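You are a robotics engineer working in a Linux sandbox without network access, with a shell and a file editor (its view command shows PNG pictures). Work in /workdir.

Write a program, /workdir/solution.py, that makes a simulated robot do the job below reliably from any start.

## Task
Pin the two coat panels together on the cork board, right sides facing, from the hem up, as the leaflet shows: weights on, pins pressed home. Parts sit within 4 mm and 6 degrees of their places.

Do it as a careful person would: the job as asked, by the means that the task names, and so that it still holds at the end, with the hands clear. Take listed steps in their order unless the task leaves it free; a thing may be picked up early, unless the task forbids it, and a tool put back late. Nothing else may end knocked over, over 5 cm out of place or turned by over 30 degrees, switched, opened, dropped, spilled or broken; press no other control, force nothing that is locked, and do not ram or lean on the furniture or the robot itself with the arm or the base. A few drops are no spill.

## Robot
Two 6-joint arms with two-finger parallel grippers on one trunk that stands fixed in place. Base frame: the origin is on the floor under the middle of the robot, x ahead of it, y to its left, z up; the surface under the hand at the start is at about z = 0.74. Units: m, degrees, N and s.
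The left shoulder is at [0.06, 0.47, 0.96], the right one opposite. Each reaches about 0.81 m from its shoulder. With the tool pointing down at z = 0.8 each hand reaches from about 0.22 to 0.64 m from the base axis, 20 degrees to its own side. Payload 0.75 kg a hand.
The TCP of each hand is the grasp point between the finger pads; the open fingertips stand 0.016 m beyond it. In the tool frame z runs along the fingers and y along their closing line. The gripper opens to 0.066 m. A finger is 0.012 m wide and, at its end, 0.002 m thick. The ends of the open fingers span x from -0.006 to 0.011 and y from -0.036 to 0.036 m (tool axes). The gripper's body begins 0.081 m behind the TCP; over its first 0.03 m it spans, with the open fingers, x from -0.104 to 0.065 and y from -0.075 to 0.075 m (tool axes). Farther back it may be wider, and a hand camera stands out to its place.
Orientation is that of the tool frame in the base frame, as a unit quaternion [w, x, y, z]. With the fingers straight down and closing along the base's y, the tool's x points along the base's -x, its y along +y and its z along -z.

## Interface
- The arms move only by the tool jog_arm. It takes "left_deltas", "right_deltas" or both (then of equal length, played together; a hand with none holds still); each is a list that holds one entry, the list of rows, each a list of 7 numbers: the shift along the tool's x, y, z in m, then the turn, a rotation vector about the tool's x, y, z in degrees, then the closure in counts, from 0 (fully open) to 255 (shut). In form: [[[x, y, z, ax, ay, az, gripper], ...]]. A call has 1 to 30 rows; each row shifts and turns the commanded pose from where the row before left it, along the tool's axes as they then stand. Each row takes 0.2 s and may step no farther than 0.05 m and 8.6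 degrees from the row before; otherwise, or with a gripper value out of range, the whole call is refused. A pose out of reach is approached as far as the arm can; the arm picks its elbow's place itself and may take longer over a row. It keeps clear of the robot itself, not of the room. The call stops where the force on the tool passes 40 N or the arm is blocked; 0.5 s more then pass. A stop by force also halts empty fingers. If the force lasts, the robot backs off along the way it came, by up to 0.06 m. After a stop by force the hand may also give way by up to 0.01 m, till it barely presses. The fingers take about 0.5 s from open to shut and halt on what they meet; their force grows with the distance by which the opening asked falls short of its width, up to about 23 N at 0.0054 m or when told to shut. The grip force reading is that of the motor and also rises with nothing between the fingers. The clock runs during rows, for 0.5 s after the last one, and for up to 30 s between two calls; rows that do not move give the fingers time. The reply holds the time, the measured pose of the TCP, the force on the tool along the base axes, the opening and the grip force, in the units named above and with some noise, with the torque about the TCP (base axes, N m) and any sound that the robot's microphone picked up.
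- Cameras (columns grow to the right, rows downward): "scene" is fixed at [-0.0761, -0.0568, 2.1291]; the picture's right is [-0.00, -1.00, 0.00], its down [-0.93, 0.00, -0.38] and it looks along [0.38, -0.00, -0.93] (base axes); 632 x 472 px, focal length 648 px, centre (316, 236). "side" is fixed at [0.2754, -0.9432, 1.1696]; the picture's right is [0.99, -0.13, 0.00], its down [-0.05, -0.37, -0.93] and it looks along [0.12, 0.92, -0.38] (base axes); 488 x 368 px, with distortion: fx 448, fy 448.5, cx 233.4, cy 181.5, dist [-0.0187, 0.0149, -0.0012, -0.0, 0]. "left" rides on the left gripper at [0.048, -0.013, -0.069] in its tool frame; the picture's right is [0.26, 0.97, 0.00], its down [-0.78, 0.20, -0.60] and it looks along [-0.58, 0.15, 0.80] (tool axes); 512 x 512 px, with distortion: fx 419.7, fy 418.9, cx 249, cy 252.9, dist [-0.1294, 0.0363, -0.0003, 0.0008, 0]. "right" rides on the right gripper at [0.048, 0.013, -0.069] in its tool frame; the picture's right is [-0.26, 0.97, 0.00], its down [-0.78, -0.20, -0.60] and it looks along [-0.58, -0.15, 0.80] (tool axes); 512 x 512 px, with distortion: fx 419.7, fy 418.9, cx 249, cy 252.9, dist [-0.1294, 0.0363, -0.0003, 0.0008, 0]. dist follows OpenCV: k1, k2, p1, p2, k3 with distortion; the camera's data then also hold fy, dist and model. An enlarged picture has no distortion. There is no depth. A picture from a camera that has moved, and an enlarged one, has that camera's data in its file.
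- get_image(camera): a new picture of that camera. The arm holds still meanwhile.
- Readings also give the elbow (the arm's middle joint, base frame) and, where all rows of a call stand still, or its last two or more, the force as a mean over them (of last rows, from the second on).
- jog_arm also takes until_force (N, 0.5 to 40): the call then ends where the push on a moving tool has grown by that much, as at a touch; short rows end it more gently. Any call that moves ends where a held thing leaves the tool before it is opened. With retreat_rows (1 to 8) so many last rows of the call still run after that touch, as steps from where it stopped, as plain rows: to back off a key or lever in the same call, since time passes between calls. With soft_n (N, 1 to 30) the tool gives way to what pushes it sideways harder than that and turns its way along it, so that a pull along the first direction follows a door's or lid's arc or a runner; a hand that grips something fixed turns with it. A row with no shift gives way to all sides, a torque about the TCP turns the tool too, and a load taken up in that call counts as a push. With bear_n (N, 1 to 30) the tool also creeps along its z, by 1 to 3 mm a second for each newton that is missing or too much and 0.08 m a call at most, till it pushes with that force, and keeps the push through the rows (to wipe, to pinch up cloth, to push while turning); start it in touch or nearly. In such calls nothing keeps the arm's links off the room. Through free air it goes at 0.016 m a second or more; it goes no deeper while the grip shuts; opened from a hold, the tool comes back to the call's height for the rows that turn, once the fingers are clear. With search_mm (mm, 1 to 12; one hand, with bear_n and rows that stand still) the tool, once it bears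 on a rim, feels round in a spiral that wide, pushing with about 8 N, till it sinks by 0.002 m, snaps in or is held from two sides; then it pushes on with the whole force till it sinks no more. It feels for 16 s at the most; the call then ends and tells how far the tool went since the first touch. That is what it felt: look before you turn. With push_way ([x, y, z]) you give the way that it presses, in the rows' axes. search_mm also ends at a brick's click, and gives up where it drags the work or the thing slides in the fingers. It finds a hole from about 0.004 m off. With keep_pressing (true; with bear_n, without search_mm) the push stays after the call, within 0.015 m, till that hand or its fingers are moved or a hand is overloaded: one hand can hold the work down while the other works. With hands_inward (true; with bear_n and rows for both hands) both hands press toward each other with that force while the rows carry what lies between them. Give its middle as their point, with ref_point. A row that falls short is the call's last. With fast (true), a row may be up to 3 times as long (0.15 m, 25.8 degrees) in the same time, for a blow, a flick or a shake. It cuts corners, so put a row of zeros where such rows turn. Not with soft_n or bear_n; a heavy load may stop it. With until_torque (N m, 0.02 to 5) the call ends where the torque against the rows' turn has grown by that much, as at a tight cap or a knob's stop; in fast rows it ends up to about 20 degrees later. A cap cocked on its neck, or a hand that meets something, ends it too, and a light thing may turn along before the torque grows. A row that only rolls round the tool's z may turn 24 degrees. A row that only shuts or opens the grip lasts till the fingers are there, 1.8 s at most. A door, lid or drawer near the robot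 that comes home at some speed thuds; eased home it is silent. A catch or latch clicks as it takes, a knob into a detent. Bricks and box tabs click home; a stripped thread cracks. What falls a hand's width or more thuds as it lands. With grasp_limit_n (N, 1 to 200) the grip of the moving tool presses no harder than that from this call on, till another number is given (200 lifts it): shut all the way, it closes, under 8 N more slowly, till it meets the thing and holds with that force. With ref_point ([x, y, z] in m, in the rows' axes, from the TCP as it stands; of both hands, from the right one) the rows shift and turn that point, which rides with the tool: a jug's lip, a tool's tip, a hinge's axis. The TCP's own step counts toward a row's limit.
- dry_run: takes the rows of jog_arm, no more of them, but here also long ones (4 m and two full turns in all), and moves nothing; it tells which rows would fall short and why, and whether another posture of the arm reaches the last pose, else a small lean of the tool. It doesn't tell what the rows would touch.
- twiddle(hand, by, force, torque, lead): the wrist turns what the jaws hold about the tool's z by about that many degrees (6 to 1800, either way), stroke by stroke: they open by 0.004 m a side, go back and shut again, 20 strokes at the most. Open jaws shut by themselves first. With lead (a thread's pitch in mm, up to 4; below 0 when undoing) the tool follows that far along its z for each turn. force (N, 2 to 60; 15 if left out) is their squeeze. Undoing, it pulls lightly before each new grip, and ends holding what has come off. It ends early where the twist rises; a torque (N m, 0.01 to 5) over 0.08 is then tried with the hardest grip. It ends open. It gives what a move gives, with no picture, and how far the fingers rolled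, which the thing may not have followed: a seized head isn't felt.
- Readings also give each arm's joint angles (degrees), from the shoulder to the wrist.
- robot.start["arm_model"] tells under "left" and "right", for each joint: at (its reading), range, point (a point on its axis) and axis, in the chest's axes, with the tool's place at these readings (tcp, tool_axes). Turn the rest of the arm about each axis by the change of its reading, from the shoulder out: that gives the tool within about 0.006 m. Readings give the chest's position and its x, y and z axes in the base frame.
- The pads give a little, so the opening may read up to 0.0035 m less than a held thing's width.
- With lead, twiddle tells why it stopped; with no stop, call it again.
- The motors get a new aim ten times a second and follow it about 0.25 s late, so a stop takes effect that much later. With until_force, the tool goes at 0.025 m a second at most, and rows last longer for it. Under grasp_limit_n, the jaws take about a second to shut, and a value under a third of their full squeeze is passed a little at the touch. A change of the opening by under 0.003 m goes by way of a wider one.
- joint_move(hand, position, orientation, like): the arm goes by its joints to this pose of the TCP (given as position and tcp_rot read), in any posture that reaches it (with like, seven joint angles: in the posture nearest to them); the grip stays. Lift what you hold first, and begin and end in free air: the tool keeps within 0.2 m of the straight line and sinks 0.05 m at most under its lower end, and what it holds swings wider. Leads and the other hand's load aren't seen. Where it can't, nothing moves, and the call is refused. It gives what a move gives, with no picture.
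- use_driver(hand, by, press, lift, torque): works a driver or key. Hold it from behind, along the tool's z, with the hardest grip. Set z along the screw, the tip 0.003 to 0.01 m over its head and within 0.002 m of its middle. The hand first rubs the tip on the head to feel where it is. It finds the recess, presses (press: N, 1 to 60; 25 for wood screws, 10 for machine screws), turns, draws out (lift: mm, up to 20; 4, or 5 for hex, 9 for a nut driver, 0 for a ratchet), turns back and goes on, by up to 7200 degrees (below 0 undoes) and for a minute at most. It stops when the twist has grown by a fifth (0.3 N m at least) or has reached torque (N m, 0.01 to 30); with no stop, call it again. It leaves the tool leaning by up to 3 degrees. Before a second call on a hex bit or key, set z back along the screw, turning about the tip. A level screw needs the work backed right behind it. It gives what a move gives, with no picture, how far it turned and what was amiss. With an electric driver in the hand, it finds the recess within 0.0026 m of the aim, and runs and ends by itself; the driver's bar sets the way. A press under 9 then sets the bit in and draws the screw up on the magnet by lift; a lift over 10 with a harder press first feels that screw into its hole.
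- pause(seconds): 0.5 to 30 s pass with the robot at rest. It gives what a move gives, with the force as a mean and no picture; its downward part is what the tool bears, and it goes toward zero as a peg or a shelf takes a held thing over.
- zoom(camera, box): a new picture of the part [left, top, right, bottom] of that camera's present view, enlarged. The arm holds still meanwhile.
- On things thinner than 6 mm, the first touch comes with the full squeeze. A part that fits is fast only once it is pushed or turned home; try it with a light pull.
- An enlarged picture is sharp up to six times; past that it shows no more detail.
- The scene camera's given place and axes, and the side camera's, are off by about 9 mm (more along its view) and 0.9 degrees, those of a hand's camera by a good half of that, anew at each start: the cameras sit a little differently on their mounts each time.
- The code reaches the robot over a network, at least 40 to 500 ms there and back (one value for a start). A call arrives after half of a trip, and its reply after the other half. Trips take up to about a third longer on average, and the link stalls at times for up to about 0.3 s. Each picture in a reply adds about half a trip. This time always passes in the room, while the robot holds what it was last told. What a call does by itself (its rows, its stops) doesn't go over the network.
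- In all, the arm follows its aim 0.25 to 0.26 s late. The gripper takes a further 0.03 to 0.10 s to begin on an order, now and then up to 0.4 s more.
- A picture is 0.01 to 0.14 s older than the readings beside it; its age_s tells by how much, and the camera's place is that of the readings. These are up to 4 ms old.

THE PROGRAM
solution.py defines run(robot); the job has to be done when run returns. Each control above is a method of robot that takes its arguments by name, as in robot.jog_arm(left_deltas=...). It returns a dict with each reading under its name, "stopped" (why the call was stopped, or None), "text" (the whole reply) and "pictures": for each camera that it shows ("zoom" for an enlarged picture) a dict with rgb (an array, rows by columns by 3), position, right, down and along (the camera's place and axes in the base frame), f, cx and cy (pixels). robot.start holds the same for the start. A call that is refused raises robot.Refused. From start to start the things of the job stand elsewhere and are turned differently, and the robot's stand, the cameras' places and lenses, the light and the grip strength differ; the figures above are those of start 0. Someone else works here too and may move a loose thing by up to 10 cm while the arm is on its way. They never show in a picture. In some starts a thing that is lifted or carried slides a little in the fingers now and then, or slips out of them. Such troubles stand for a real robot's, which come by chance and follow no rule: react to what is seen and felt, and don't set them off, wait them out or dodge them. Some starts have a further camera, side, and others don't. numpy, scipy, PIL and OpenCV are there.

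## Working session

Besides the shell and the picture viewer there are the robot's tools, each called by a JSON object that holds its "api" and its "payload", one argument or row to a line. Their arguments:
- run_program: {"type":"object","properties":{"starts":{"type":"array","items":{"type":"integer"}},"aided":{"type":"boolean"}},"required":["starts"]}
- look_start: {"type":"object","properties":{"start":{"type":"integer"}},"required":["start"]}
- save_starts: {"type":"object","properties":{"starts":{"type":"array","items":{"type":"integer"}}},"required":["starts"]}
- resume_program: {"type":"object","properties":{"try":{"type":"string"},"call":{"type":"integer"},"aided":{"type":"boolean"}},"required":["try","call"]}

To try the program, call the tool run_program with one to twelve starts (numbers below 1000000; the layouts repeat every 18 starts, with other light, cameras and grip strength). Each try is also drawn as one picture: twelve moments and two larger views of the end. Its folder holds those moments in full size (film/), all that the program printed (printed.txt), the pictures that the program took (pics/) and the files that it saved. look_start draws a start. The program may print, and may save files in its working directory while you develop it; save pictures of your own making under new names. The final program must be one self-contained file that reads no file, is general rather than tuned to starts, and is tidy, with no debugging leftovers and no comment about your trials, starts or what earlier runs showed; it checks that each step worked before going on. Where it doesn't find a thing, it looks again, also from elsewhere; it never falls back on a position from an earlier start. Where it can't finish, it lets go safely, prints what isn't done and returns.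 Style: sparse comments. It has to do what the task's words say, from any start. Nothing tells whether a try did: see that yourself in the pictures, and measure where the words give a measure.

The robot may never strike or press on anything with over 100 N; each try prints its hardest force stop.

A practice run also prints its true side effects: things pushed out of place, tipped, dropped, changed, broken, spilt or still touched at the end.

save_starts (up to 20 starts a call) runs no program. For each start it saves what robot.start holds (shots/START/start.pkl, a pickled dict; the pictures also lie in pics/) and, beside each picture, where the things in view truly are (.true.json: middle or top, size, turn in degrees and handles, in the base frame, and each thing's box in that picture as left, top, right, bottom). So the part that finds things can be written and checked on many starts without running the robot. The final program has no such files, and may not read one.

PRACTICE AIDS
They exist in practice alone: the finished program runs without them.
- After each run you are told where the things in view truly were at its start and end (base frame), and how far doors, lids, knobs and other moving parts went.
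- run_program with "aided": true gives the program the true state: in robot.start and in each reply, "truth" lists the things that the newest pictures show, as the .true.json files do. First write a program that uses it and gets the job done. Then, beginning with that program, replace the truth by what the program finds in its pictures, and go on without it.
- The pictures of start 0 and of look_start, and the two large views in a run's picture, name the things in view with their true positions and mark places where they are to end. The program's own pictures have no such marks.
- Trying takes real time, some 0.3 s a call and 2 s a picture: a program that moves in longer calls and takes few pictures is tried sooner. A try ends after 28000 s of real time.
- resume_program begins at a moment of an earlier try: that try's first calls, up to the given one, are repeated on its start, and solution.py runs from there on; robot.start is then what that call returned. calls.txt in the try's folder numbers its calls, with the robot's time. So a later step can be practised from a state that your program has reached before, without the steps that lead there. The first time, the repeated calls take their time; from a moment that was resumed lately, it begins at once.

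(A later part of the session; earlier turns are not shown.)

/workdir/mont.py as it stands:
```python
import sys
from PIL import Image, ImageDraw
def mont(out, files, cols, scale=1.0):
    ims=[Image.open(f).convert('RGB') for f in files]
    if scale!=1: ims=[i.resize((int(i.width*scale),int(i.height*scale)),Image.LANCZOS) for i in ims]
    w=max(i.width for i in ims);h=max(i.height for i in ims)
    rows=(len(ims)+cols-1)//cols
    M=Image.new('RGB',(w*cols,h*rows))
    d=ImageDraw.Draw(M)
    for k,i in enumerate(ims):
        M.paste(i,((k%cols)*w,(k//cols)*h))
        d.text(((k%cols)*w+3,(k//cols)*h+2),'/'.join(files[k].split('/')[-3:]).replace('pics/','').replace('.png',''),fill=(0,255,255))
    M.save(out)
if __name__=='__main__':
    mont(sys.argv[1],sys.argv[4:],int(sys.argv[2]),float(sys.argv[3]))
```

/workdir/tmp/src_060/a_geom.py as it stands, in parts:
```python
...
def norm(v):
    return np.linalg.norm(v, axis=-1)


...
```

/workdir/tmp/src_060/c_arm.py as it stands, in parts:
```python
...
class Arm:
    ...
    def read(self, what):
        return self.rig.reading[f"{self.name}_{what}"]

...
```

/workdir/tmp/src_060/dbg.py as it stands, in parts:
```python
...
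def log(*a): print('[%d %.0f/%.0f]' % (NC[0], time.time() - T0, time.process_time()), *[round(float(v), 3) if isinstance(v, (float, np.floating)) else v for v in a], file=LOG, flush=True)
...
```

View /workdir/tmp/m.png

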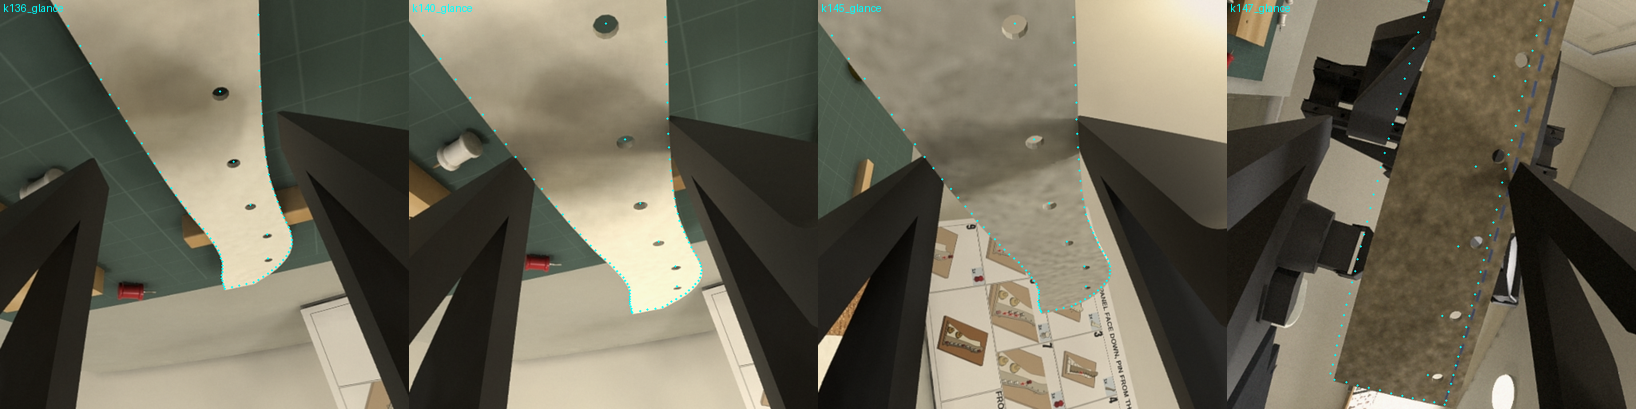

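```bash
cd /workdir && sed -n 39,48p runs/060_start116/calls.txt | xargs; cat > tmp/t2.py <<'EOF'
import glob,re,numpy as np
rows=[]
for d in sorted(glob.glob('/workdir/runs/0[456]*')):
    try: L=open(d+'/log.txt').read().split('\n')
    except: continue
    n={'left':0,'right':0}
    for l in L:
        if 'STEP 2' in l: break
        if '] fix ' in l and 'doubt' in l:
            a=l.split('] fix ')[1].split()[0]; v=[float(x) for x in re.findall(r'-?\d+\.?\d*',l.split('] fix ')[1])]
            n[a]+=1
            s=np.linalg.norm(np.r_[v[10:13],np.radians(v[13:16])*100])
            rows.append((d.split('/')[-1],a,n[a],v[:6],v[6:9],v[9],round(s,1)))
print(len(rows), len({r[:2] for r in rows}))
for k in range(1,12):
    s=np.array([(r[5],r[6]) for r in rows if r[2]==k and '116' not in r[0]])
    if len(s): print(k,len(s),np.percentile(s[:,0],[0,50,100]),np.percentile(s[:,1],[50,90,99,100]).round(1))
for r in rows:
    if r[6]>2.5*r[5]+2.5 and '116' not in r[0] or r[3][2]<23: print(r)
EOF
python3 tmp/t2.py | cut -c1-170 | head -50
```

```text
39 97.4 s joint_move 40 97.6 s get_image 41 102.6 s joint_move 42 102.9 s get_image 43 107.0 s joint_move 44 107.3 s get_image 45 109.2 s joint_move 46 109.5 s get_image 47 112.7 s joint_move 48 112.9 s get_image
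1402 152
1 150 [43.5 43.9 44.7] [17.4 28.9 36.3 37.7]
2 150 [18.1 18.7 19. ] [ 9.2 16.7 24.2 26.4]
3 150 [3.5  4.45 6.2 ] [2.3 4.5 8.3 9.1]
4 150 [0.6 1.2 1.6] [ 1.   2.2 19.1 24.2]
5 150 [0.4 0.5 0.8] [ 0.6  0.9  1.4 75.5]
6 150 [0.6 0.8 0.9] [1.  1.9 2.8 4. ]
7 150 [0.4 0.5 0.8] [0.7 1.3 3.2 5.3]
8 150 [0.3 0.4 0.9] [0.7 1.2 2.4 2.8]
9 150 [0.3 0.3 0.5] [0.6 1.1 1.4 2.4]
10 13 [0.3 0.4 0.5] [0.8 1.2 1.4 1.4]
11 5 [0.3 0.3 0.4] [0.8 1.  1.  1. ]
('045_start44', 'right', 4, [30.0, 65.0, 21.0, 21.0, 80.0, -148.0], [0.0, 5.0, 3.0], 1.1, np.float64(24.0))
('045_start44', 'right', 5, [25.0, 40.0, 67.0, 30.0, 63.0, -73.0], [0.0, 5.0, 4.0], 0.8, np.float64(75.5))
('045_start46', 'right', 5, [32.0, 68.0, 22.0, 37.0, 100.0, 114.0], [72.0, 29.0, 101.0], 0.5, np.float64(0.8))
('050_start209', 'right', 4, [59.0, 64.0, 20.0, -26.0, 82.0, 62.0], [85.0, 20.0, 105.0], 1.4, np.float64(0.2))
('050_start63', 'right', 5, [34.0, 68.0, 22.0, 37.0, 100.0, 113.0], [45.0, 33.0, 78.0], 0.5, np.float64(0.5))
('050_start67', 'left', 4, [-59.0, 68.0, 21.0, 19.0, 115.0, 39.0], [89.0, 20.0, 109.0], 0.9, np.float64(1.0))
('050_start70', 'right', 9, [-6.0, 65.0, 21.0, 28.0, 104.0, -108.0], [0.0, 31.0, 31.0], 0.3, np.float64(1.1))
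('054_start209', 'right', 4, [59.0, 64.0, 19.0, -26.0, 82.0, 61.0], [88.0, 20.0, 108.0], 1.4, np.float64(0.6))
('055_start70', 'right', 9, [-6.0, 65.0, 20.0, 29.0, 105.0, -107.0], [0.0, 31.0, 31.0], 0.3, np.float64(1.2))
('056_start88', 'right', 5, [33.0, 66.0, 20.0, 20.0, 79.0, 36.0], [83.0, 7.0, 90.0], 0.7, np.float64(0.8))
('058_start73', 'left', 3, [-18.0, 64.0, 22.0, -36.0, 108.0, 71.0], [87.0, 0.0, 87.0], 4.5, np.float64(1.9))
('058_start84', 'left', 4, [-37.0, 64.0, 22.0, -21.0, 80.0, 148.0], [0.0, 2.0, 2.0], 1.0, np.float64(14.1))
('058_start85', 'right', 1, [58.0, 65.0, 19.0, 0.0, 96.0, 0.0], [106.0, 18.0, 124.0], 44.3, np.float64(19.8))
('058_start86', 'left', 3, [-59.0, 69.0, 21.0, 37.0, 99.0, 114.0], [89.0, 8.0, 97.0], 4.6, np.float64(4.1))
('058_start87', 'left', 2, [-62.0, 69.0, 20.0, 25.0, 75.0, 123.0], [94.0, 4.0, 98.0], 18.3, np.float64(15.8))
('058_start89', 'right', 7, [-9.0, 23.0, 103.0, 30.0, 82.0, -103.0], [0.0, 7.0, 7.0], 0.5, np.float64(5.3))
('058_start93', 'left', 3, [-21.0, 64.0, 22.0, -36.0, 108.0, 71.0], [70.0, 3.0, 73.0], 4.5, np.float64(2.9))
('059_start73', 'left', 3, [-18.0, 65.0, 21.0, -36.0, 108.0, 71.0], [86.0, 0.0, 86.0], 4.5, np.float64(2.0))
('059_start83', 'right', 7, [-8.0, 66.0, 22.0, 36.0, 107.0, -72.0], [0.0, 20.0, 20.0], 0.6, np.float64(0.9))
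('059_start84', 'left', 4, [-37.0, 64.0, 23.0, -21.0, 80.0, 148.0], [0.0, 7.0, 7.0], 1.0, np.float64(24.2))
('059_start87', 'left', 2, [-62.0, 68.0, 20.0, 25.0, 75.0, 123.0], [109.0, 5.0, 114.0], 18.3, np.float64(15.7))
('059_start96', 'left', 4, [-61.0, 63.0, 22.0, 26.0, 81.0, -62.0], [93.0, 23.0, 116.0], 1.3, np.float64(2.3))
('059_start96', 'left', 7, [4.0, 5.0, 126.0, -41.0, 48.0, 102.0], [0.0, 87.0, 87.0], 0.5, np.float64(3.8))
('060_start116', 'right', 3, [25.0, 67.0, 20.0, 37.0, 109.0, -71.0], [113.0, 0.0, 113.0], 4.4, np.float64(37.1))
('060_start116', 'right', 6, [38.0, 68.0, 22.0, 29.0, 97.0, 79.0], [18.0, 0.0, 18.0], 0.6, np.float64(17.5))
('060_start123', 'left', 4, [-39.0, 64.0, 22.0, -21.0, 80.0, 147.0], [122.0, 18.0, 140.0], 0.9, np.float64(1.9))
```

```bash
cd /workdir && awk '/STEP 15/{on=1} on' runs/060_start110/log.txt | grep -vE "\] +(fix|seen|board|dump|mat|MAT|wide|narrow|shown brass|RAISED)" | tr -s ' ' | sed -E 's/^\[([0-9]+) [0-9\/]+\]/\1/; s/\[ /[/g; s/ \]/]/g' | cut -c1-190 | head -24; grep loose runs/060_start110/log.txt | head -1 | cut -c1-330; echo;  grep -E "loose|FAILURE|STEP 1[1-6]|restage" runs/060_start113/log.txt | tr -s ' ' | sed -E 's/^\[([0-9]+) [0-9\/]+\]/\1/; s/\[ /[/g; s/ \]/]/g' | cut -c1-230 | head -20; grep TRUTH runs/060_start113/log.txt | tr -s ' ' | sed -E 's/\[ /[/g; s/ \]/]/g' | grep -oE "^\[[0-9]+|p\[(1[2-9].|2..) [^/]*" | xargs
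```

```text
676 STEP 15 set pin 8 True clock 1465.5
676 FAILURE there is no way to get hold of a red pin 
677 TRUTH side [1 -1 14] 0/0 front [1 -30 16] 0/0 b[0 -1 31]/0 b[-1 1 31]/0 p[-191 -295 2]/180 p[-2 -2 20]/0 p[-2 -2 20]/0 p[-2 -1 21]/0 p[-2 -1 20]/0 p[-2 -1 20]/0 p[-2 -2 21]/0 p[-2 -2 21]
695 shown red pin 0.608 1.0 126 [-190.3 -294.9 -0.] [-179.9 0. -0.6] [0.01 0. -1.]
695 shown white pin 0.484 1.0 103 [-217.9 41. -0.] [-179.3 -0. 1.8] [-0.02 0.01 -1.]
695 loose r[-190 -295 0]^ w[-218 41 0]^
695 FAILURE there is no way to get hold of a red pin 
696 TRUTH side [1 -1 14] 0/0 front [1 -30 16] 0/0 b[0 -1 31]/0 b[-1 1 31]/0 p[-191 -295 2]/180 p[-2 -2 20]/0 p[-2 -2 20]/0 p[-2 -1 21]/0 p[-2 -1 20]/0 p[-2 -1 20]/0 p[-2 -2 21]/0 p[-2 -2 21]
713 shown red pin 0.608 1.0 126 [-190.4 -294.8 -0.] [-178.6 0. 0.5] [-0.01 0.02 -1.]
713 shown white pin 0.474 1.0 103 [-218.1 41.4 -0.] [179.4 0.1 -5.] [-0.06 -0.01 -1.]
713 loose r[-190 -295 0]^ w[-218 41 0]^
713 FAILURE there is no way to get hold of a red pin 
714 TRUTH side [1 -1 14] 0/0 front [1 -30 16] 0/0 b[0 -1 31]/0 b[-1 1 31]/0 p[-191 -295 2]/180 p[-2 -2 20]/0 p[-2 -2 20]/0 p[-2 -1 21]/0 p[-2 -1 20]/0 p[-2 -1 20]/0 p[-2 -2 21]/0 p[-2 -2 21]
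731 shown red pin 0.617 1.0 126 [-190.3 -295.1 0.] [179.5 -0. -0.] [-0. -0.01 -1.]
731 shown white pin 0.502 1.0 104 [-217.7 40.5 0.] [178. 0. -1.7] [-0.02 -0.04 -1.]
731 loose r[-190 -295 0]^ w[-218 41 0]^
731 FAILURE there is no way to get hold of a red pin 
732 TRUTH side [1 -1 14] 0/0 front [1 -30 16] 0/0 b[0 -1 31]/0 b[-1 1 31]/0 p[-191 -295 2]/180 p[-2 -2 20]/0 p[-2 -2 20]/0 p[-2 -1 21]/0 p[-2 -1 20]/0 p[-2 -1 20]/0 p[-2 -2 21]/0 p[-2 -2 21]
750 shown red pin 0.618 1.0 126 [-190.3 -295.1 0.] [179.5 -0. -0.] [-0. -0.01 -1.]
750 shown white pin 0.52 1.0 104 [-217.9 40.8 0.] [-179.1 0. 3.3] [-0.04 0.02 -1.]
750 loose r[-190 -295 0]^ w[-218 41 0]^
750 FAILURE there is no way to get hold of a red pin 
751 TRUTH side [1 -1 14] 0/0 front [1 -30 16] 0/0 b[0 -1 31]/0 b[-1 1 31]/0 p[-191 -295 2]/180 p[-2 -2 20]/0 p[-2 -2 20]/0 p[-2 -1 21]/0 p[-2 -1 20]/0 p[-2 -1 20]/0 p[-2 -2 21]/0 p[-2 -2 21]
768 shown red pin 0.615 1.0 126 [-190.3 -295.1 0.] [179.5 -0. -0.] [-0. -0.01 -1.]
[16 235/45] loose b[-163  337   14]^ b[ 48 325  14]^ r[ -19 -285    5] r[-178 -303    5] r[ 121 -318    5] w[ -90 -269    6] w[  48 -403    6] w[  47 -259    6] w[-165 -411    6] w[  -4 -407    6] w[  74 -387    5] w[-218   41    0]^

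12 loose b[-89 327 14]^ b[83 453 11]^ r[-73 -255 5] r[-10 -312 24]^ r[127 -253 6] w[-56 -400 5] w[117 -421 5] w[48 -419 5] w[-52 -285 5] w[-126 -391 5] w[95 -298 24]^
237 FAILURE the brass weight is not where it was 
252 loose r[-73 -255 5] r[-10 -312 24]^ r[127 -253 6] w[-56 -400 5] w[117 -421 6] w[48 -419 5] w[-51 -285 6] w[-127 -391 6] w[95 -297 24]^
266 loose r[-73 -255 5] r[-10 -312 24]^ r[127 -253 6] w[-56 -400 5] w[117 -421 6] w[48 -419 5] w[-51 -285 6] w[-127 -391 6] w[95 -297 24]^ b[143 496 5]^ w[-305 -82 0]^
361 FAILURE the white pin was stuck in the block 
376 loose r[126 -253 6] r[-74 -255 5] w[-57 -400 5] w[116 -421 5] w[47 -420 5] w[-127 -391 6] w[-52 -285 6] w[-1 -206 5]
485 STEP 11 set pin 4 True clock 1045.3
520 STEP 12 set pin 5 True clock 1121.3
569 STEP 13 set pin 6 True clock 1226.9
605 STEP 14 set pin 7 True clock 1303.9
605 restage right white pin [-127. -390.7 5.5] [8.1 123.4 123.4] to [0. -200. 5.5] [64.3 -76.6 -76.6] hold [11.9 0. -3.] [-0. -90. -0.]
651 STEP 15 set pin 8 True clock 1394.9
651 restage right red pin [126.1 -253.3 5.5] [13.4 -120.6 -120.6] to [0. -200. 5.5] [64.3 -76.6 -76.6] hold [0.5 17.8 -0.] [90. 0. 0.]
674 FAILURE the red pin is not where it was 
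689 loose
703 loose
706 loose
708 loose
710 loose
712 loose
[88 [217 [238 p[127 -259 2] [362 p[125 -260 3] [675 p[227 -151 -6] [731 p[227 -151 -6] [786 p[227 -151 -6] [841 p[227 -151 -6] [896 p[227 -151 -6] [951 p[227 -151 -6] [1006 p[227 -151 -6] [1061 p[227 -151 -6] [1116 p[227 -151 -6] [1120 p[227 -151 -6]
```

```bash
cd /workdir && W=150 ./R 060_start113 651 675 "fix|seen|board|dump|TRUTH|starts|RAISED"; n=$(grep "missed the red" runs/060_start110/log.txt | head -1 | sed -E 's/^\[([0-9]+).*/\1/'); W=150 ./R 060_start110 $((n-12)) $n "fix|seen|board|dump|TRUTH|starts|RAISED"; python3 mont.py tmp/m.png 5 0.6 $(ls runs/060_start113/k*.png | awk '{n=substr($0,index($0,"/k")+2)+0} n>651 && n<=675') $(ls runs/060_start110/k*.png | awk -v b=$n '{n=substr($0,index($0,"/k")+2)+0} n>b-8 && n<=b')
```

```text
651 PIN 8 [-0.11 0.22 0.22] [0.67 0.34]
651 shown white pin 0.631 1.0 167 [84.2 -29.8 29.2] [-0.3 0.7 0.2] [0.01 0.01 1.]
651 STEP 15 set pin 8 True clock 1394.9
651 cheapest get hold of a red pin 9.896
651 restage right red pin [126.1 -253.3 5.5] [13.4 -120.6 -120.6] to [0. -200. 5.5] [64.3 -76.6 -76.6] hold [0.5 17.8 -0.] [90. 0. 0.]
652 cheapest get there with the right hand 0.105
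655 inspect red pin [126.08 -253.32 5.5] now [0.14 -0.01 0.] 0.818
655 shown red pin 0.725 1.0 138 [126.2 -253.3 5.5] [14.3 -120.1 -120.1] [-0.23 0.97 0.]
656 r miss [-0.7 1.6 1.] 0.3 F [-2 0 0] o 24.6
657 r miss [0.3 0.2 2.3] 0.2 F [-4 -2 0] o 24.6
658 r miss [2.2 1.3 0.3] 0.5 F [7 2 -2] o 24.6
659 r miss [-0.9 -0.2 0.4] 0.1 F [7 4 -2] o 24.6
660 r miss [-1.1 0.2 0.5] 0.2 F [1 1 1] o 16.0
662 shown red pin 0.911 1.0 46 [126.6 -253.9 45.2] [-43.7 111.5 117.8] [-0.22 0.97 -0.01]
662 held [0.1 -0. -0.5] [0.6 -0. -0.] 0.016
662 cheapest put the red pin down 0.111
662 cheapest get there with the right hand 0.11
667 shown red pin 0.767 1.0 49 [0.9 -200.9 18.2] [64.5 -76.6 -76.6] [-0.98 0.17 -0.]
667 held [-0.1 0. 0.3] [-0.1 0.2 0.] 0.016
668 r miss [-2. -1. 0.5] 0.3 F [4 2 -1] o 16.0
669 r miss [0.7 1.3 -0.4] 0.1 F [2 0 -1] o 16.0
671 cheapest set a red pin 7.183
671 fetch right red pin 7.183 tilt 49.0 h 4.527
672 cheapest get there with the right hand 0.406
674 inspect red pin [0. -200. 5.5] now [-11.81 -1.02 0.] 166.27
674 shown red pin 0.075 0.0 108 [-11.8 -201. 5.5] [78.9 51.5 51.5] [0.92 -0.4 -0.]
674 FAILURE the red pin is not where it was 
297 narrow panel 0.994 [-0.1 -0.3 -0.] [-0. 0. 0.1]
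297 wide panel 0.99 [0.6 0.4 -0.] [-0. 0. -0.1]
297 cheapest get hold of a red pin 2.433
297 restage right red pin [-177.8 -302.7 5.5] [35.5 -106. -106.] to [0. -200. 5.5] [80.9 46.7 46.7] hold [11.4 0. -7.4] [0. -70. 0.]
298 cheapest get there with the right hand 0.207
300 inspect red pin [-177.82 -302.71 5.5] now [-0.16 -0.25 0.] 0.442
300 shown red pin 0.716 1.0 135 [-178. -303. 5.5] [35.9 -105.7 -105.7] [-0.61 0.79 -0.]
301 r miss [-0.6 -0.9 -1.1] 0.4 F [-1 0 -1] o 18.0
302 r miss [-1.6 -0.6 -0.5] 0.5 F [-1 0 -2] o 18.0
303 r miss [-0.3 -0. -0.3] 0.1 F [-1 -2 -1] o 18.0
304 FAILURE the right hand missed the red pin 
```

View /workdir/tmp/m.png

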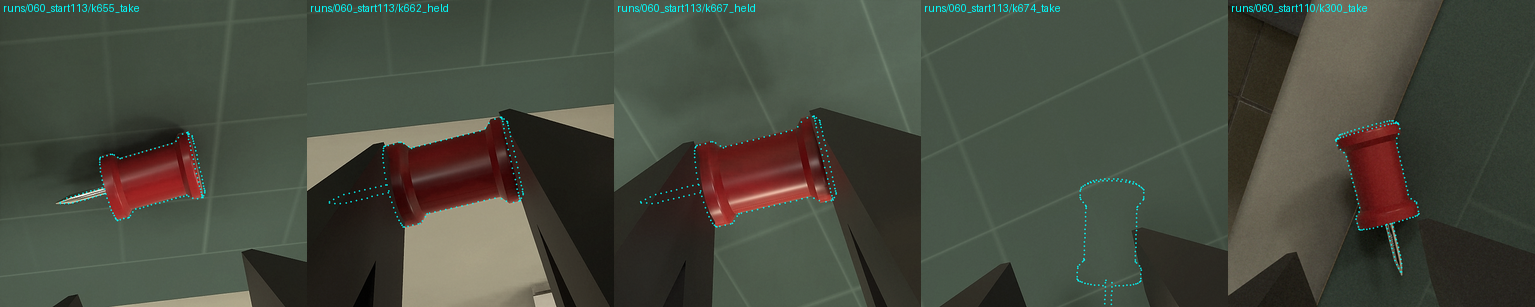

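View /workdir/runs/060_start113/film.png

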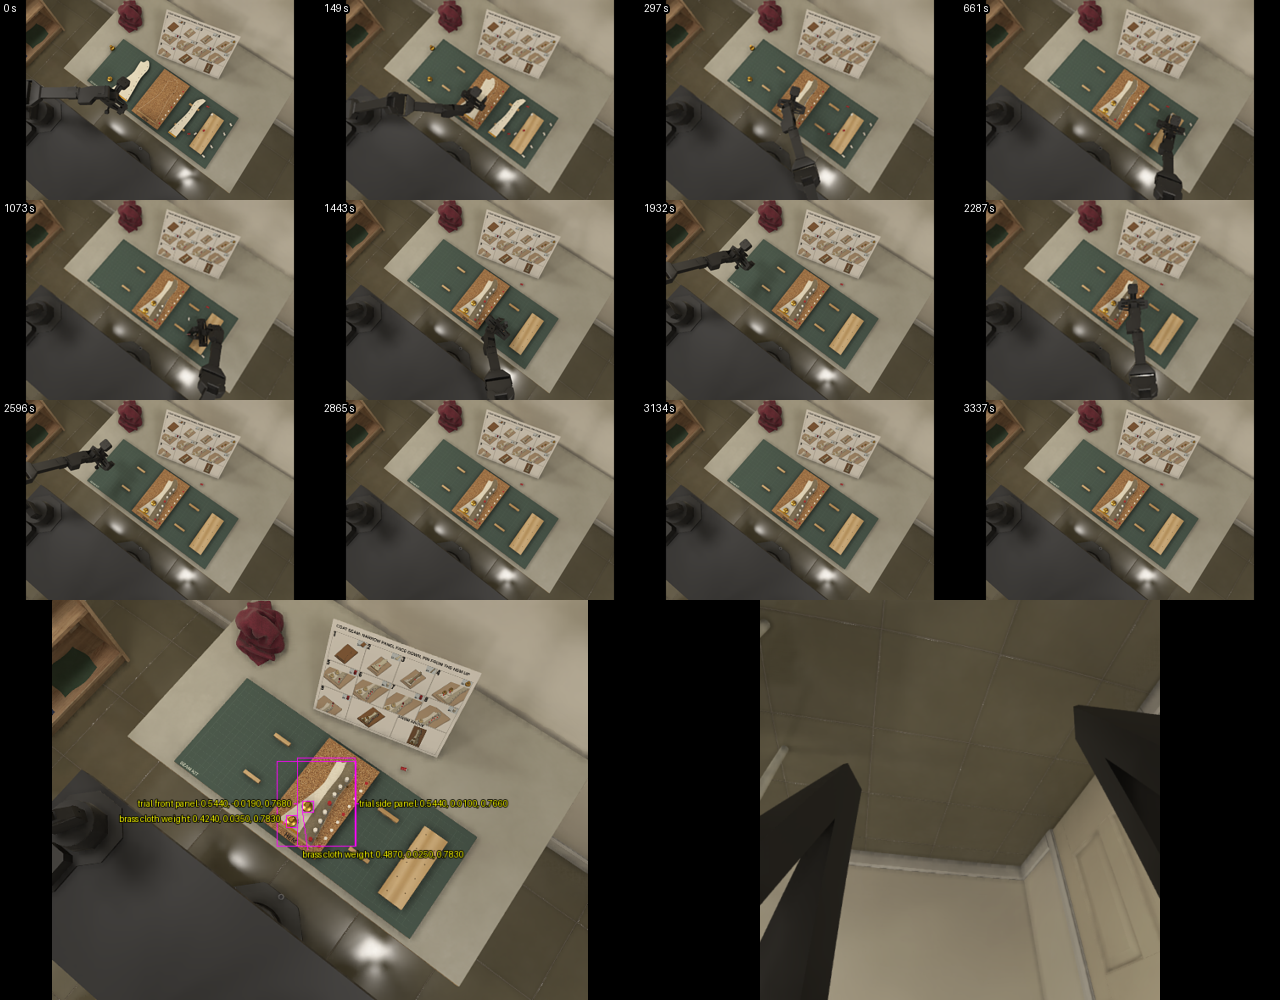

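```bash
cd /workdir && cat > tmp/t3.py <<'EOF'
import glob,re,numpy as np,collections
C=collections.defaultdict(list)
for d in sorted(glob.glob('/workdir/runs/0[456]*')):
    try: L=open(d+'/log.txt').read().split('\n')
    except: continue
    for i,l in enumerate(L):
        if '] restage' in l and 'pin' in l:
            v=[float(x) for x in re.findall(r'-?\d+\.?\d*',l.split('] restage')[1])]
            h=np.array(v[12:15]); r=np.array(v[15:18])
            kind='END' if abs(h[1])>10 else 'tilt%d z%d'%(round(np.linalg.norm(r)), round(h[2]))
            out='?'; 
            for m in L[i+1:]:
                if 'RAISED' in m: out=m.split('RAISED')[1].strip()[-22:]+'@'+d.split('/')[-1][1:].replace('_start','/')+str(np.round(v[:3]).astype(int)); break
                if 'inspect' in m and ('-200' in m or '-160' in m or '-190' in m or '-130' in m) and 'fetch' in ''.join(L[i:L.index(m)]):
                    w=[float(x) for x in re.findall(r'-?\d+\.?\d*',m.split('now')[1])]; out='%d'%round(np.hypot(*w[:2]))
                if 'sight' in m: break
            C[kind].append(out)
for k,v in sorted(C.items()): print(k,len(v),' | '.join(v))
EOF
python3 tmp/t3.py | cut -c1-700
```

```text
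END 46 2 | 1 | 3 | 2 | 2 | 0 | 3 | 1 | 1 | 3 | 1 | 1 | re with the right hand@50/59[ 127 -254    6] | 2 | 1 | 2 | 2 | re with the right hand@50/70[ 125 -337    6] | 4 | 0 |  not hang in the block@56/88[  22 -384    6] | 1 | 3 | 2 | 2 | 0 | 0 | 2 | 2 | 2 | 2 | 2 | 3 | 1 | 1 | in is not where it was@60/113[ 126 -253    6] | 3 | 3 | 1 | 2 | 1 | 2 | and missed the red pin@60/123[ 240 -275   -4] | 3 | 3 | 2
tilt110 z-4 1  be gripped as planned@56/82[ -61 -292   20]
tilt110 z14 1 2
tilt110 z8 9 1 | 2 |  be gripped as planned@56/82[ -52 -286    6] | the white pin slipped@56/82[ -55 -286    6] |  be gripped as planned@56/82[ -60 -293   24] |  be gripped as planned@56/82[ -59 -293   24] | 2 | 1 | 2
tilt130 z13 3 the pin slipped@50/67[ -63 -307   24] | the pin slipped@50/67[ -63 -307   24] | the pin slipped@50/67[ -63 -307   24]
tilt130 z7 11 the pin slipped@50/67[ -62 -307   24] | the pin slipped@50/67[ -63 -307   24] | the white pin slipped@50/67[ -63 -307   24] | the pin slipped@50/67[ -63 -307   24] | in is not where it was@52/67[ -62 -307   24] |  be gripped as planned@56/82[ -57 -289   24] |  be gripped as planned@56/82[ -59 -291   24] | in is not where it was@56/82[ -58 -291   24] |  be gripped as planned@56/82[ -57 -289   24] |  be gripped as planned@56/82[ -58 -289   24] |  be gripped as planned@56/82[ -58 -292   24]
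tilt50 z-12 4 1 | in is not where it was@56/82[ -57 -283    9] | 1 | 1
tilt70 z-1 7 2 | 1 | 3 | 0 | 3 | 2 | 1
tilt70 z-14 9 3 | 2 | 2 | 2 | 1 | 2 | 2 | 1 | 3
tilt70 z-7 12 3 | 3 | 1 | 2 | 1 | 1 | 1 | 1 | 1 | and missed the red pin@60/110[-178 -303    6] | 2 | 1
tilt90 z-3 41 2 | 2 | 1 | 2 | 3 | 1 | 3 | 0 | 2 | 2 | 1 | in is not where it was@50/68[  -1 -199    6] | 0 | 2 | 3 | 2 | 1 | 1 | 1 | 1 | 1 | put the white pin down@58/76[  71 -271    6] | 1 | 1 | 1 | 0 | 1 | 0 | 1 | 2 | 2 | 4 | 0 | 1 | 1 | 2 | 1 | 2 | 2 | 1 | 1
tilt90 z4 26 2 | 0 | 1 | 1 | 2 | 2 | 1 | 1 | 1 | 1 | 2 | 1 | 2 | in is not where it was@56/88[  58 -464   -4] | 2 | 1 | 3 | 0 | 2 | 1 | 1 | 3 | 1 | 0 | 4 | 4
tilt90 z9 1 0
```

```bash
cd /workdir && grep -E "STEP|FAILURE|fetch|SLID" runs/060_start125/log.txt | tr -s ' ' | sed -E 's/^\[([0-9]+) [0-9\/]+\]/\1/; s/\[ /[/g; s/ \]/]/g' | cut -c1-70 | tail -32
```

```text
194 STEP 7 set weight 2 True clock 418.0
198 fetch right red pin 0.702 tilt 49.0 h -0.473
233 FAILURE the red pin was stuck in the block 
270 fetch right red pin 0.812 tilt 49.0 h -0.473
341 FAILURE the pin does not go into its hole 
410 fetch right red pin 0.808 tilt 49.0 h -0.473
475 FAILURE the pin does not go into its hole 
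544 fetch right red pin 0.599 tilt 49.0 h -0.473
612 FAILURE the pin does not go into its hole 
681 fetch right red pin 0.715 tilt 49.0 h -0.473
751 FAILURE the pin does not go into its hole 
807 fetch right red pin 0.861 tilt 49.0 h -0.473
840 STEP 8 set pin 1 True clock 2041.8
844 fetch right white pin 0.456 tilt 49.0 h -0.473
874 STEP 9 set pin 2 True clock 2126.2
878 fetch right white pin 0.759 tilt 54.0 h -0.562
917 STEP 10 set pin 3 True clock 2233.3
921 fetch right white pin 0.976 tilt 54.0 h -0.562
949 STEP 11 set pin 4 True clock 2315.0
967 fetch right red pin 0.995 tilt 54.0 h -0.562
997 STEP 12 set pin 5 True clock 2441.6
997 fetch right white pin 1.604 tilt 54.0 h -0.562
1026 STEP 13 set pin 6 True clock 2525.9
1045 fetch left white pin 0.835 tilt 54.0 h -0.562
1077 STEP 14 set pin 7 True clock 2650.8
1095 fetch right white pin 0.594 tilt 49.0 h -0.473
1128 STEP 15 set pin 8 True clock 2801.2
1147 fetch right red pin 0.813 tilt 49.0 h -0.473
1174 STEP 16 set pin 9 True clock 2920.6
1193 STEP 17 look the work over True clock 2933.1
1193 STEP 18 check weight 1 True clock 2933.1
1193 STEP 19 check weight 2 True clock 2933.1
```

```bash
cd /workdir && grep -E "SLID|MAT|\] board|panel [01]" runs/060_start125/log.txt | awk -F'[][ ]' '$2>150 && $2<420' | tr -s ' ' | sed -E 's/^\[([0-9]+) [0-9\/]+\]/\1/; s/\[ /[/g; s/ \]/]/g' | cut -c1-70 | paste - - -; W=130 ./R 060_start125 280 342 "fix|cheapest|seen|board|dump|poise|shown|starts|RAISED|FAILURE|press 0.5"; echo ...;  W=130 ./R 060_start125 815 840 "fix|cheapest|seen|board|dump|poise|shown|starts|RAISED|FAILURE|press 0.5"; ./K 060_start125 285 335 4 0.7 "_a|_b"
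```

```text
152 board 0.99 [-0.3 -0.3 16.] [-0. -0. -0.]	152 narrow panel 0.831 [0.6 -0.4 0.] [-0. 0. 0.]	152 wide panel 0.948 [-0. 0.3 0.] [-0. 0. 0.2]
198 board 0.985 [-0.3 -0.3 16.] [-0. -0. -0.]	198 narrow panel 0.838 [0.7 -0.3 0.] [-0. 0. -0.]	198 wide panel 0.896 [-0.1 0.6 0.] [0. 0. 0.]
251 MAT [437.99 47.65] -1.03	251 board 0.993 [-0.3 -0.2 16.] [-0. -0. -0.]	251 narrow panel 0.805 [0.6 -0.4 0.] [-0. 0. 0.]
251 wide panel 0.961 [-0.2 0.7 0.] [0. 0. -0.]	253 board 0.986 [-0.3 -0.2 16.] [-0. -0. -0.]	253 narrow panel 0.829 [0.6 -0.4 0.] [0. 0. 0.]
253 wide panel 0.887 [-0.1 0.7 0.] [0. 0. 0.]	363 MAT [438.03 47.73] -1.03	363 board 0.996 [-0.1 -0. 16.] [-0. -0. -0.]
363 narrow panel 0.809 [4.8 0.8 0.] [0. 0. 0.1]	363 wide panel 0.975 [-0.1 0.7 0.] [0. 0. -0.]	365 board 0.986 [-0.1 -0. 16.] [-0. -0. -0.]
365 narrow panel 0.818 [4.9 0.7 0.] [-0. 0. 0.1]	365 wide panel 0.982 [-0.1 0.7 0.] [0. 0. -0.]	380 board 0.985 [-0.4 -0. 16.] [-0. -0. -0.]
380 narrow panel 0.835 [4.5 0.7 0.] [-0. 0. 0.1]	380 wide panel 0.982 [-0.2 0.7 0.] [0. 0. -0.1]	394 board 0.99 [-0.5 -0. 16.] [-0. -0. -0.]
394 narrow panel 0.824 [4.5 0.7 0.] [-0. 0. 0.1]	394 wide panel 0.982 [-0.2 0.7 0.] [0. 0. -0.1]	
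280 held [0. 0.1 0.1] [1.2 5.2 -0.] 0.009
281 REFUSED joint_move it found no way there; nothing moved
285 REFUSED joint_move it found no way there; nothing moved
290 hole 0.917 [0.24 0.22 0.27]
290 hole 1.0 [0.3 -0.16 -0.03]
290 sight [-1.5 0. 0.4] [-0.3 -4.7 -0.] point [1.06 1. 10.81] axis [-1.91 -4.58]
298 press 3.0 [1.94 4.11 8.54] [-1.5, -3.4, 13.0]
299 REFUSED joint_move it found no way there; nothing moved
304 hole 0.75 [1.09 2.85 0.68]
304 hole 1.0 [1.07 0.37 1.4]
304 sight [-2.2 0.2 0.6] [0.8 0.1 0.] point [-0.61 -1.49 9.31] axis [0.65 -0.5]
310 press 3.0 [1.75 1.79 7.49] [-3.5, -7.7, 9.6]
311 REFUSED joint_move it found no way there; nothing moved
316 hole 0.417 [1.26 -2.8 3.33]
316 hole 1.0 [1.97 0.3 1.91]
316 sight [2.7 -0.2 -0.7] [-0.5 0.5 -0.] point [1.72 3.62 9.09] axis [-0.35 0.34]
323 press 3.0 [0.6 1.58 6.05] [-4.1, -6.0, 10.6]
324 press 5.0 [0.85 2.07 6.06] [-2.2, -4.7, 11.1]
325 REFUSED joint_move it found no way there; nothing moved
330 hole 0.792 [1.58 1.35 1.87]
330 hole 1.0 [3.33 -0.97 0.99]
330 sight [-2.3 0.2 1.4] [0.6 -0. -0.] point [-1.33 0.33 12.5] axis [0.62 -0.26]
331 REFUSED joint_move it found no way there; nothing moved
340 press 3.0 [0.87 1.85 8.17] [-4.5, -9.1, 14.4]
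342 TRUTH side [3 1 14] 0/0 front [8 -27 16] 0/0 b[0 1 31]/0 b[0 0 31]/0 p[-139 -299 3]/90 p[-77 -404 3]/90 p[-63 -279 3]/90 p[10 
...
815 r miss [0.9 1.1 1.] 0.4 F [4 2 -1] o 17.4
816 r miss [0.9 1.4 1.5] 0.3 F [1 1 0] o 9.8
818 held [-0.2 0.1 -0.7] [0.2 3.8 0.] 0.01
819 REFUSED joint_move it found no way there; nothing moved
823 REFUSED joint_move it found no way there; nothing moved
828 hole 1.0 [0.08 0.05 0.1]
828 hole 1.0 [0.11 -0.1 -0.09]
828 sight [-0.4 0.1 0.3] [0.1 -3.3 0.] point [0.97 1.3 10.81] axis [-1.01 -3.42]
835 press 3.0 [-0.68 0.44 4.08] [-3.8, -5.6, 7.8]
836 NOTE jog_arm ['heard: snap']
836 press 5.0 [-0.83 0.29 0.56] [-2.4, -0.4, 7.9]
840 PIN 1 [1.18 0.52 -0.82] [0.99 0.41]
840 STEP 8 set pin 1 True clock 2041.8
```

View /workdir/tmp/m.png

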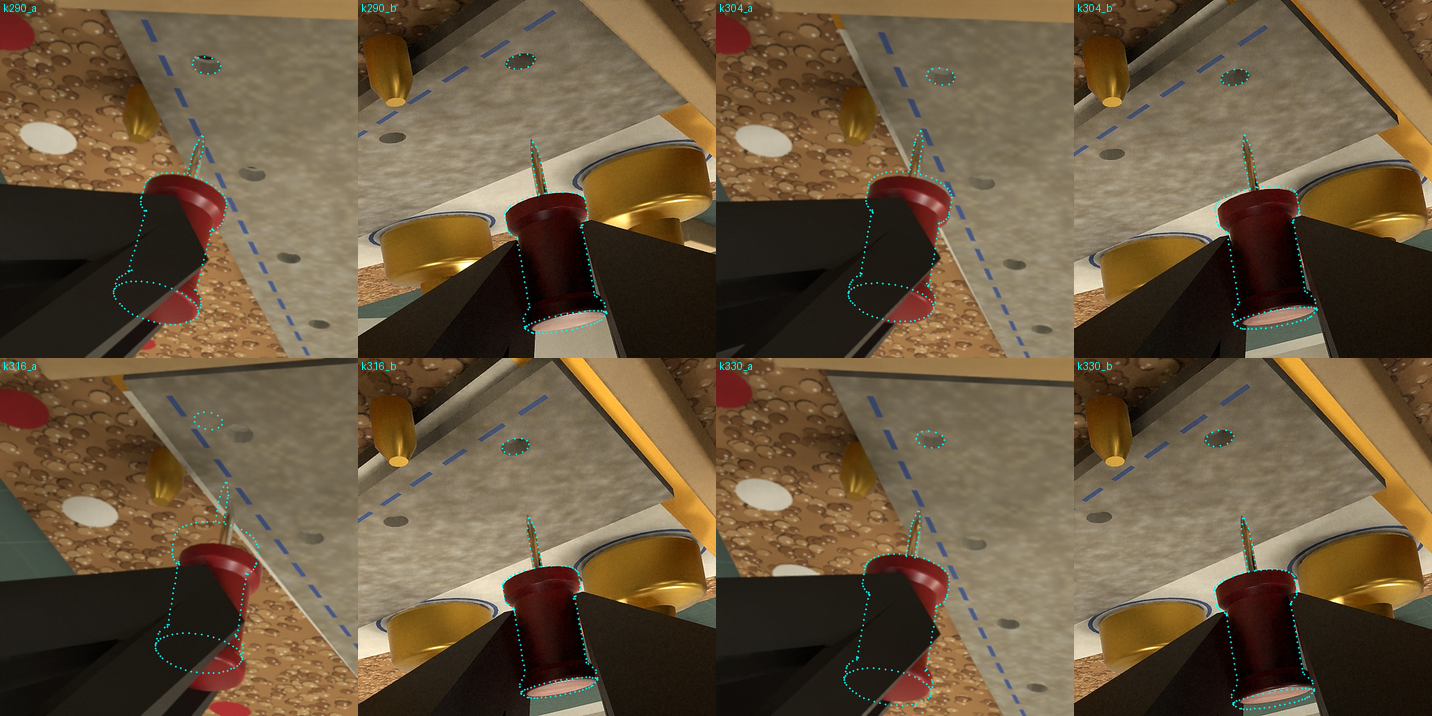

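```bash
cd /workdir && cat > tmp/t4.py <<'EOF'
import glob,re,numpy as np,sys
np.set_printoptions(precision=1,suppress=True,linewidth=200)
S=[]
for d in sorted(glob.glob('/workdir/runs/060*')+glob.glob('/workdir/runs/058*')):
    L=open(d+'/log.txt').read().split('\n'); cur=None; pin=1; last=None; holes=[]; n=0
    for l in L:
        t=l.split('] ',1)[-1]; v=[float(x) for x in re.findall(r'-?\d+\.?\d*',t)]
        if t.startswith('STEP') and v[0]>=7: pin=int(v[0])-6; n=0
        if t.startswith('fetch'): arm=t.split()[1][0]; n=0
        if 'hole' in t[:9]: holes=(holes+[np.linalg.norm(v[1:4])])[-2:]
        if 'poise' in t: cur=None; last=v
        if t.strip().startswith('press'):
            if cur is None: cur=dict(run=d.split('start')[-1],pin=pin,arm=arm,poise=last,st=[],ok=False,holes=holes,n=n); S.append(cur); n+=1
            cur['st'].append(v[1:4])
            if v[3]<3.5: cur['ok']=True
        if 'snap' in t and 'NOTE' in t and cur: cur['ok']=True
F=[s for s in S if s['n']==0]
print(len(S),sum(s['ok'] for s in S),'first',len(F),sum(s['ok'] for s in F))
for s in S:
    if (not s['ok'] or s['n']) and not (s['run']=='125' and s['pin']==1 and S.index(s)>[i for i,x in enumerate(S) if x['run']=='125'][1]) and s['run']!='77': print(s['run'],s['pin'],s['arm'],s['n'],'OK' if s['ok'] else '--',np.array(s['holes']),np.array(s['poise']),*np.array(s['st'][:3]))
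G=np.array([s['st'][0] for s in F if s['ok']]); print(G.mean(0),G.std(0),np.percentile(np.hypot(G[:,0],G[:,1]),[50,90,95,100]),np.percentile(G[:,2],[10,50,90,95,100]))
EOF
python3 tmp/t4.py | tr -s ' ' | sed -E 's/\[ /[/g; s/ \]/]/g'; grep -E "push|shift|narrow panel [01]|miss" runs/060_start125/log.txt | awk -F'[][ ]' '$2>364 && $2<400' | tr -s ' ' | sed -E 's/^\[([0-9]+) [0-9\/]+\]/\1/; s/\[ /[/g; s/ \]/]/g' | cut -c1-80;  grep -E "push|shift|narrow panel [01]" runs/060_start125/log.txt | awk -F'[][ ]' '$2>400 && $2<810' | tr -s ' ' | sed -E 's/^\[([0-9]+) [0-9\/]+\]/\1/; s/\[ /[/g; s/ \]/]/g' | cut -c1-70
```

```text
241 211 first 193 179
100 9 r 0 -- [0.8 0.6] [-0.2 -0. -0.8] [-0.3 0.8 9.3]
100 9 r 1 OK [0.9 0.4] [0.4 -0.1 1.1] [-0.3 0.8 5.6] [-0.2 1.5 4.2] [-0.2 1.3 0.]
80 1 r 1 -- [4.6 3.9] [0.3 -0.1 -0.8] [-0.3 1.1 6.] [-0.5 0.8 4.4] [-0.4 0.9 4.]
80 1 r 2 -- [4.6 3.9] [-0.1 -0. 1.7] [-0.2 -0.3 4.3] [-0.2 -0.3 4.] [-0. -0.1 4.]
80 2 r 1 OK [3.7 3.4] [0.3 0.5 -0.6] [0.1 0.3 5.5] [-0.2 -0.3 3.8] [-0.2 -0.4 3.6]
80 3 r 1 OK [3.7 2.7] [-0.4 0.1 -0.1] [-0.8 -0.8 5.9] [-1. -1. 2.7] [-0.8 -1. 2.6]
80 3 r 2 OK [3.7 2.7] [-0.2 -0.6 -0.8] [-0.6 -0.7 3.] [-0.3 -0.5 2.7] [0.2 -0.2 2.6]
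80 4 r 1 OK [2.9 2.1] [-0.3 -0.3 -1.1] [-0.7 -2.1 2.2] [-0.1 -1.8 1.9] [0.3 -1.6 2.1]
80 5 r 1 OK [2.5 1.5] [0. -0.4 0.5] [-0.1 -0.1 4.4] [-0.1 -0.4 1.6] [-0.1 -0.7 1.7]
80 6 r 1 OK [1.5 1.] [0.3 1. 2.6] [-0.3 -0.4 1.5] [0.2 0. 1.3] [0.3 0.3 1.3]
80 7 r 1 OK [1. 0.9] [-0.2 0.1 0.1] [-1.2 -2.2 3.5] [-1.1 -1.7 1.2]
80 9 r 0 -- [0.7 1.3] [0. -0.2 -0.1] [0.8 0.8 9.4]
80 9 r 1 OK [0.5 1.4] [-0.5 -0.7 -1.8] [-0.2 -0.9 6.2] [0.3 -0.7 3.6] [0.1 -0.7 0.2]
109 9 l 0 -- [0.5 0.5] [-0.5 0.4 -1.8] [0.5 -0. 9.9]
109 9 l 1 OK [0.5 0.4] [0.2 -0.6 0.3] [0.1 -0.1 5.8] [0.5 -0.3 4.4] [0.4 -0.1 0.9]
111 9 r 0 -- [0.1 0.1] [-0.1 -0.5 -0.2] [0.5 0.6 10.5]
111 9 r 1 OK [0.9 0.3] [-0.2 -0.5 -2.8] [-0.9 -0.7 5.3] [-0.1 0.1 4.4] [0.3 0.1 3.2]
111 9 r 2 OK [0.9 0.3] [-0.1 -0.3 -0.1] [-0.2 -0.6 4.2] [0.1 -0.4 2.1] [0. -0.5 -0.6]
113 4 r 0 -- [0.6 0.6] [0.1 -0.1 -1.1] [-0.1 1.6 9.5]
113 4 r 1 OK [0.6 0.7] [0.2 0.2 -0.1] [-0.1 -0.7 3.9] [-0.6 -0.3 3.1] [-0.7 -0.3 0.4]
113 6 r 0 -- [1.2 0.8] [0.6 -0.2 -1.3] [2.1 1. 10.8]
113 6 r 1 -- [0.8 1.] [0.5 -0.2 -1.] [1.2 0.5 10.]
113 6 r 2 OK [0.8 0.9] [-0.1 0.4 -1.8] [-0.7 0.9 7.4] [-0.8 1.2 4.7] [-0.7 1.2 1.5]
119 9 l 0 -- [0.6 0.3] [0. -0.5 -0.6] [0.9 -0.9 9.9]
119 9 l 1 -- [0.8 1.] [-0.5 -0.7 -0.4] [-0.8 -1. 8.4] [0. -1.7 7.3] [0. -1.9 5.6]
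119 9 l 2 OK [2.9 3.] [0.1 0.3 -1.5] [-0.9 -0.1 5.6] [-1.2 -1.4 4.7] [-1. -1.7 4.]
122 6 r 0 -- [0.8 1.1] [0.5 -0.3 0.6] [1.9 1.1 10.8]
122 6 r 1 OK [0.7 1.1] [0.3 0.2 -0.3] [-0.8 0.9 6.3] [-0.7 0.6 3.4] [-0.8 0.5 0.2]
125 1 r 0 -- [0.4 0.3] [0.3 0.5 0.8] [1.2 2.9 8.6] [1.9 4.1 8.5]
125 1 r 1 -- [3.1 1.8] [0.6 0.2 0.5] [1.5 1.1 7.6] [1.8 1.8 7.5]
125 3 r 0 -- [0.3 0.2] [0.3 -0.5 -0.1] [1.6 0.8 10.5]
125 3 r 1 OK [0.3 0.2] [-0.1 -0.2 -1.] [-1. -0. 5.8] [-0.9 0.3 4.2] [-1. 0.2 1.3]
[-0. 0.1 6.] [0.7 0.6 1.] [0.8 1.3 1.4 1.6] [4.8 6. 7.2 7.6 8.7]
365 narrow panel 0.818 [4.9 0.7 0.] [-0. 0. 0.1]
365 push left [161.41 -0.19 21.23] [150.99 -2.54 21.23] 40.0
370 l miss [0.5 -1.2 -0.7] 0.4 F [1 -1 0] o 0.0
371 l miss [4.7 1.4 2.1] 0.9 F [5 -2 0] o 0.0
372 l miss [5.1 2.6 1.5] 1.0 F [1 2 0] o 0.0
373 l miss [4.7 3. 1.8] 1.1 F [3 0 0] o 0.0
374 l miss [4.4 3.6 2.2] 1.1 F [2 0 1] o 0.0
380 narrow panel 0.835 [4.5 0.7 0.] [-0. 0. 0.1]
380 push left [160.82 -0.3 21.23] [150.73 -2.57 21.23] 40.0
384 l miss [1. -0.6 -0.6] 0.4 F [-5 3 0] o 0.0
385 l miss [4.4 0.8 3.1] 1.1 F [3 -1 1] o 0.0
386 l miss [4.3 0.8 2.9] 1.2 F [4 -1 2] o 0.0
387 l miss [4.3 0.7 3.] 1.5 F [7 -4 3] o 0.0
388 l miss [1.9 0.6 3.] 1.2 F [3 0 0] o 0.0
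394 narrow panel 0.824 [4.5 0.7 0.] [-0. 0. 0.1]
398 r miss [0.5 0. 1.1] 0.3 F [3 1 0] o 17.6
399 r miss [-0.6 0.8 0.5] 0.3 F [-2 0 0] o 17.6
498 narrow panel 0.775 [4.5 0.7 0.] [0. 0. 0.]
500 narrow panel 0.814 [4.6 0.7 0.] [-0. 0. 0.]
500 push left [160.97 -0.31 21.23] [150.86 -2.57 21.23] 40.0
514 narrow panel 0.779 [4.6 0.8 0.] [-0. 0. 0.1]
514 push left [160.79 -0.1 21.23] [150.66 -2.37 21.23] 40.0
528 narrow panel 0.807 [4.5 0.8 0.] [-0. 0. 0.1]
635 narrow panel 0.724 [4.4 0.8 0.] [-0. 0. 0.]
637 narrow panel 0.793 [4.6 0.9 0.] [-0. 0. 0.]
637 push left [160.87 -0.09 21.23] [150.76 -2.35 21.23] 40.0
652 narrow panel 0.787 [4.5 0.8 0.] [-0. 0. 0.]
652 push left [160.68 -0.06 21.23] [150.58 -2.32 21.23] 40.0
666 narrow panel 0.782 [4.6 0.9 0.] [-0. 0. 0.]
774 narrow panel 0.767 [4.1 0.7 0.] [-0. 0. 0.1]
776 narrow panel 0.807 [4.2 0.7 0.] [-0. 0. 0.1]
776 push left [160.35 0.03 21.24] [150.56 -2.16 21.24] 40.0
791 narrow panel 0.835 [-0.3 0.4 0.] [-0. -0. 0.]
```

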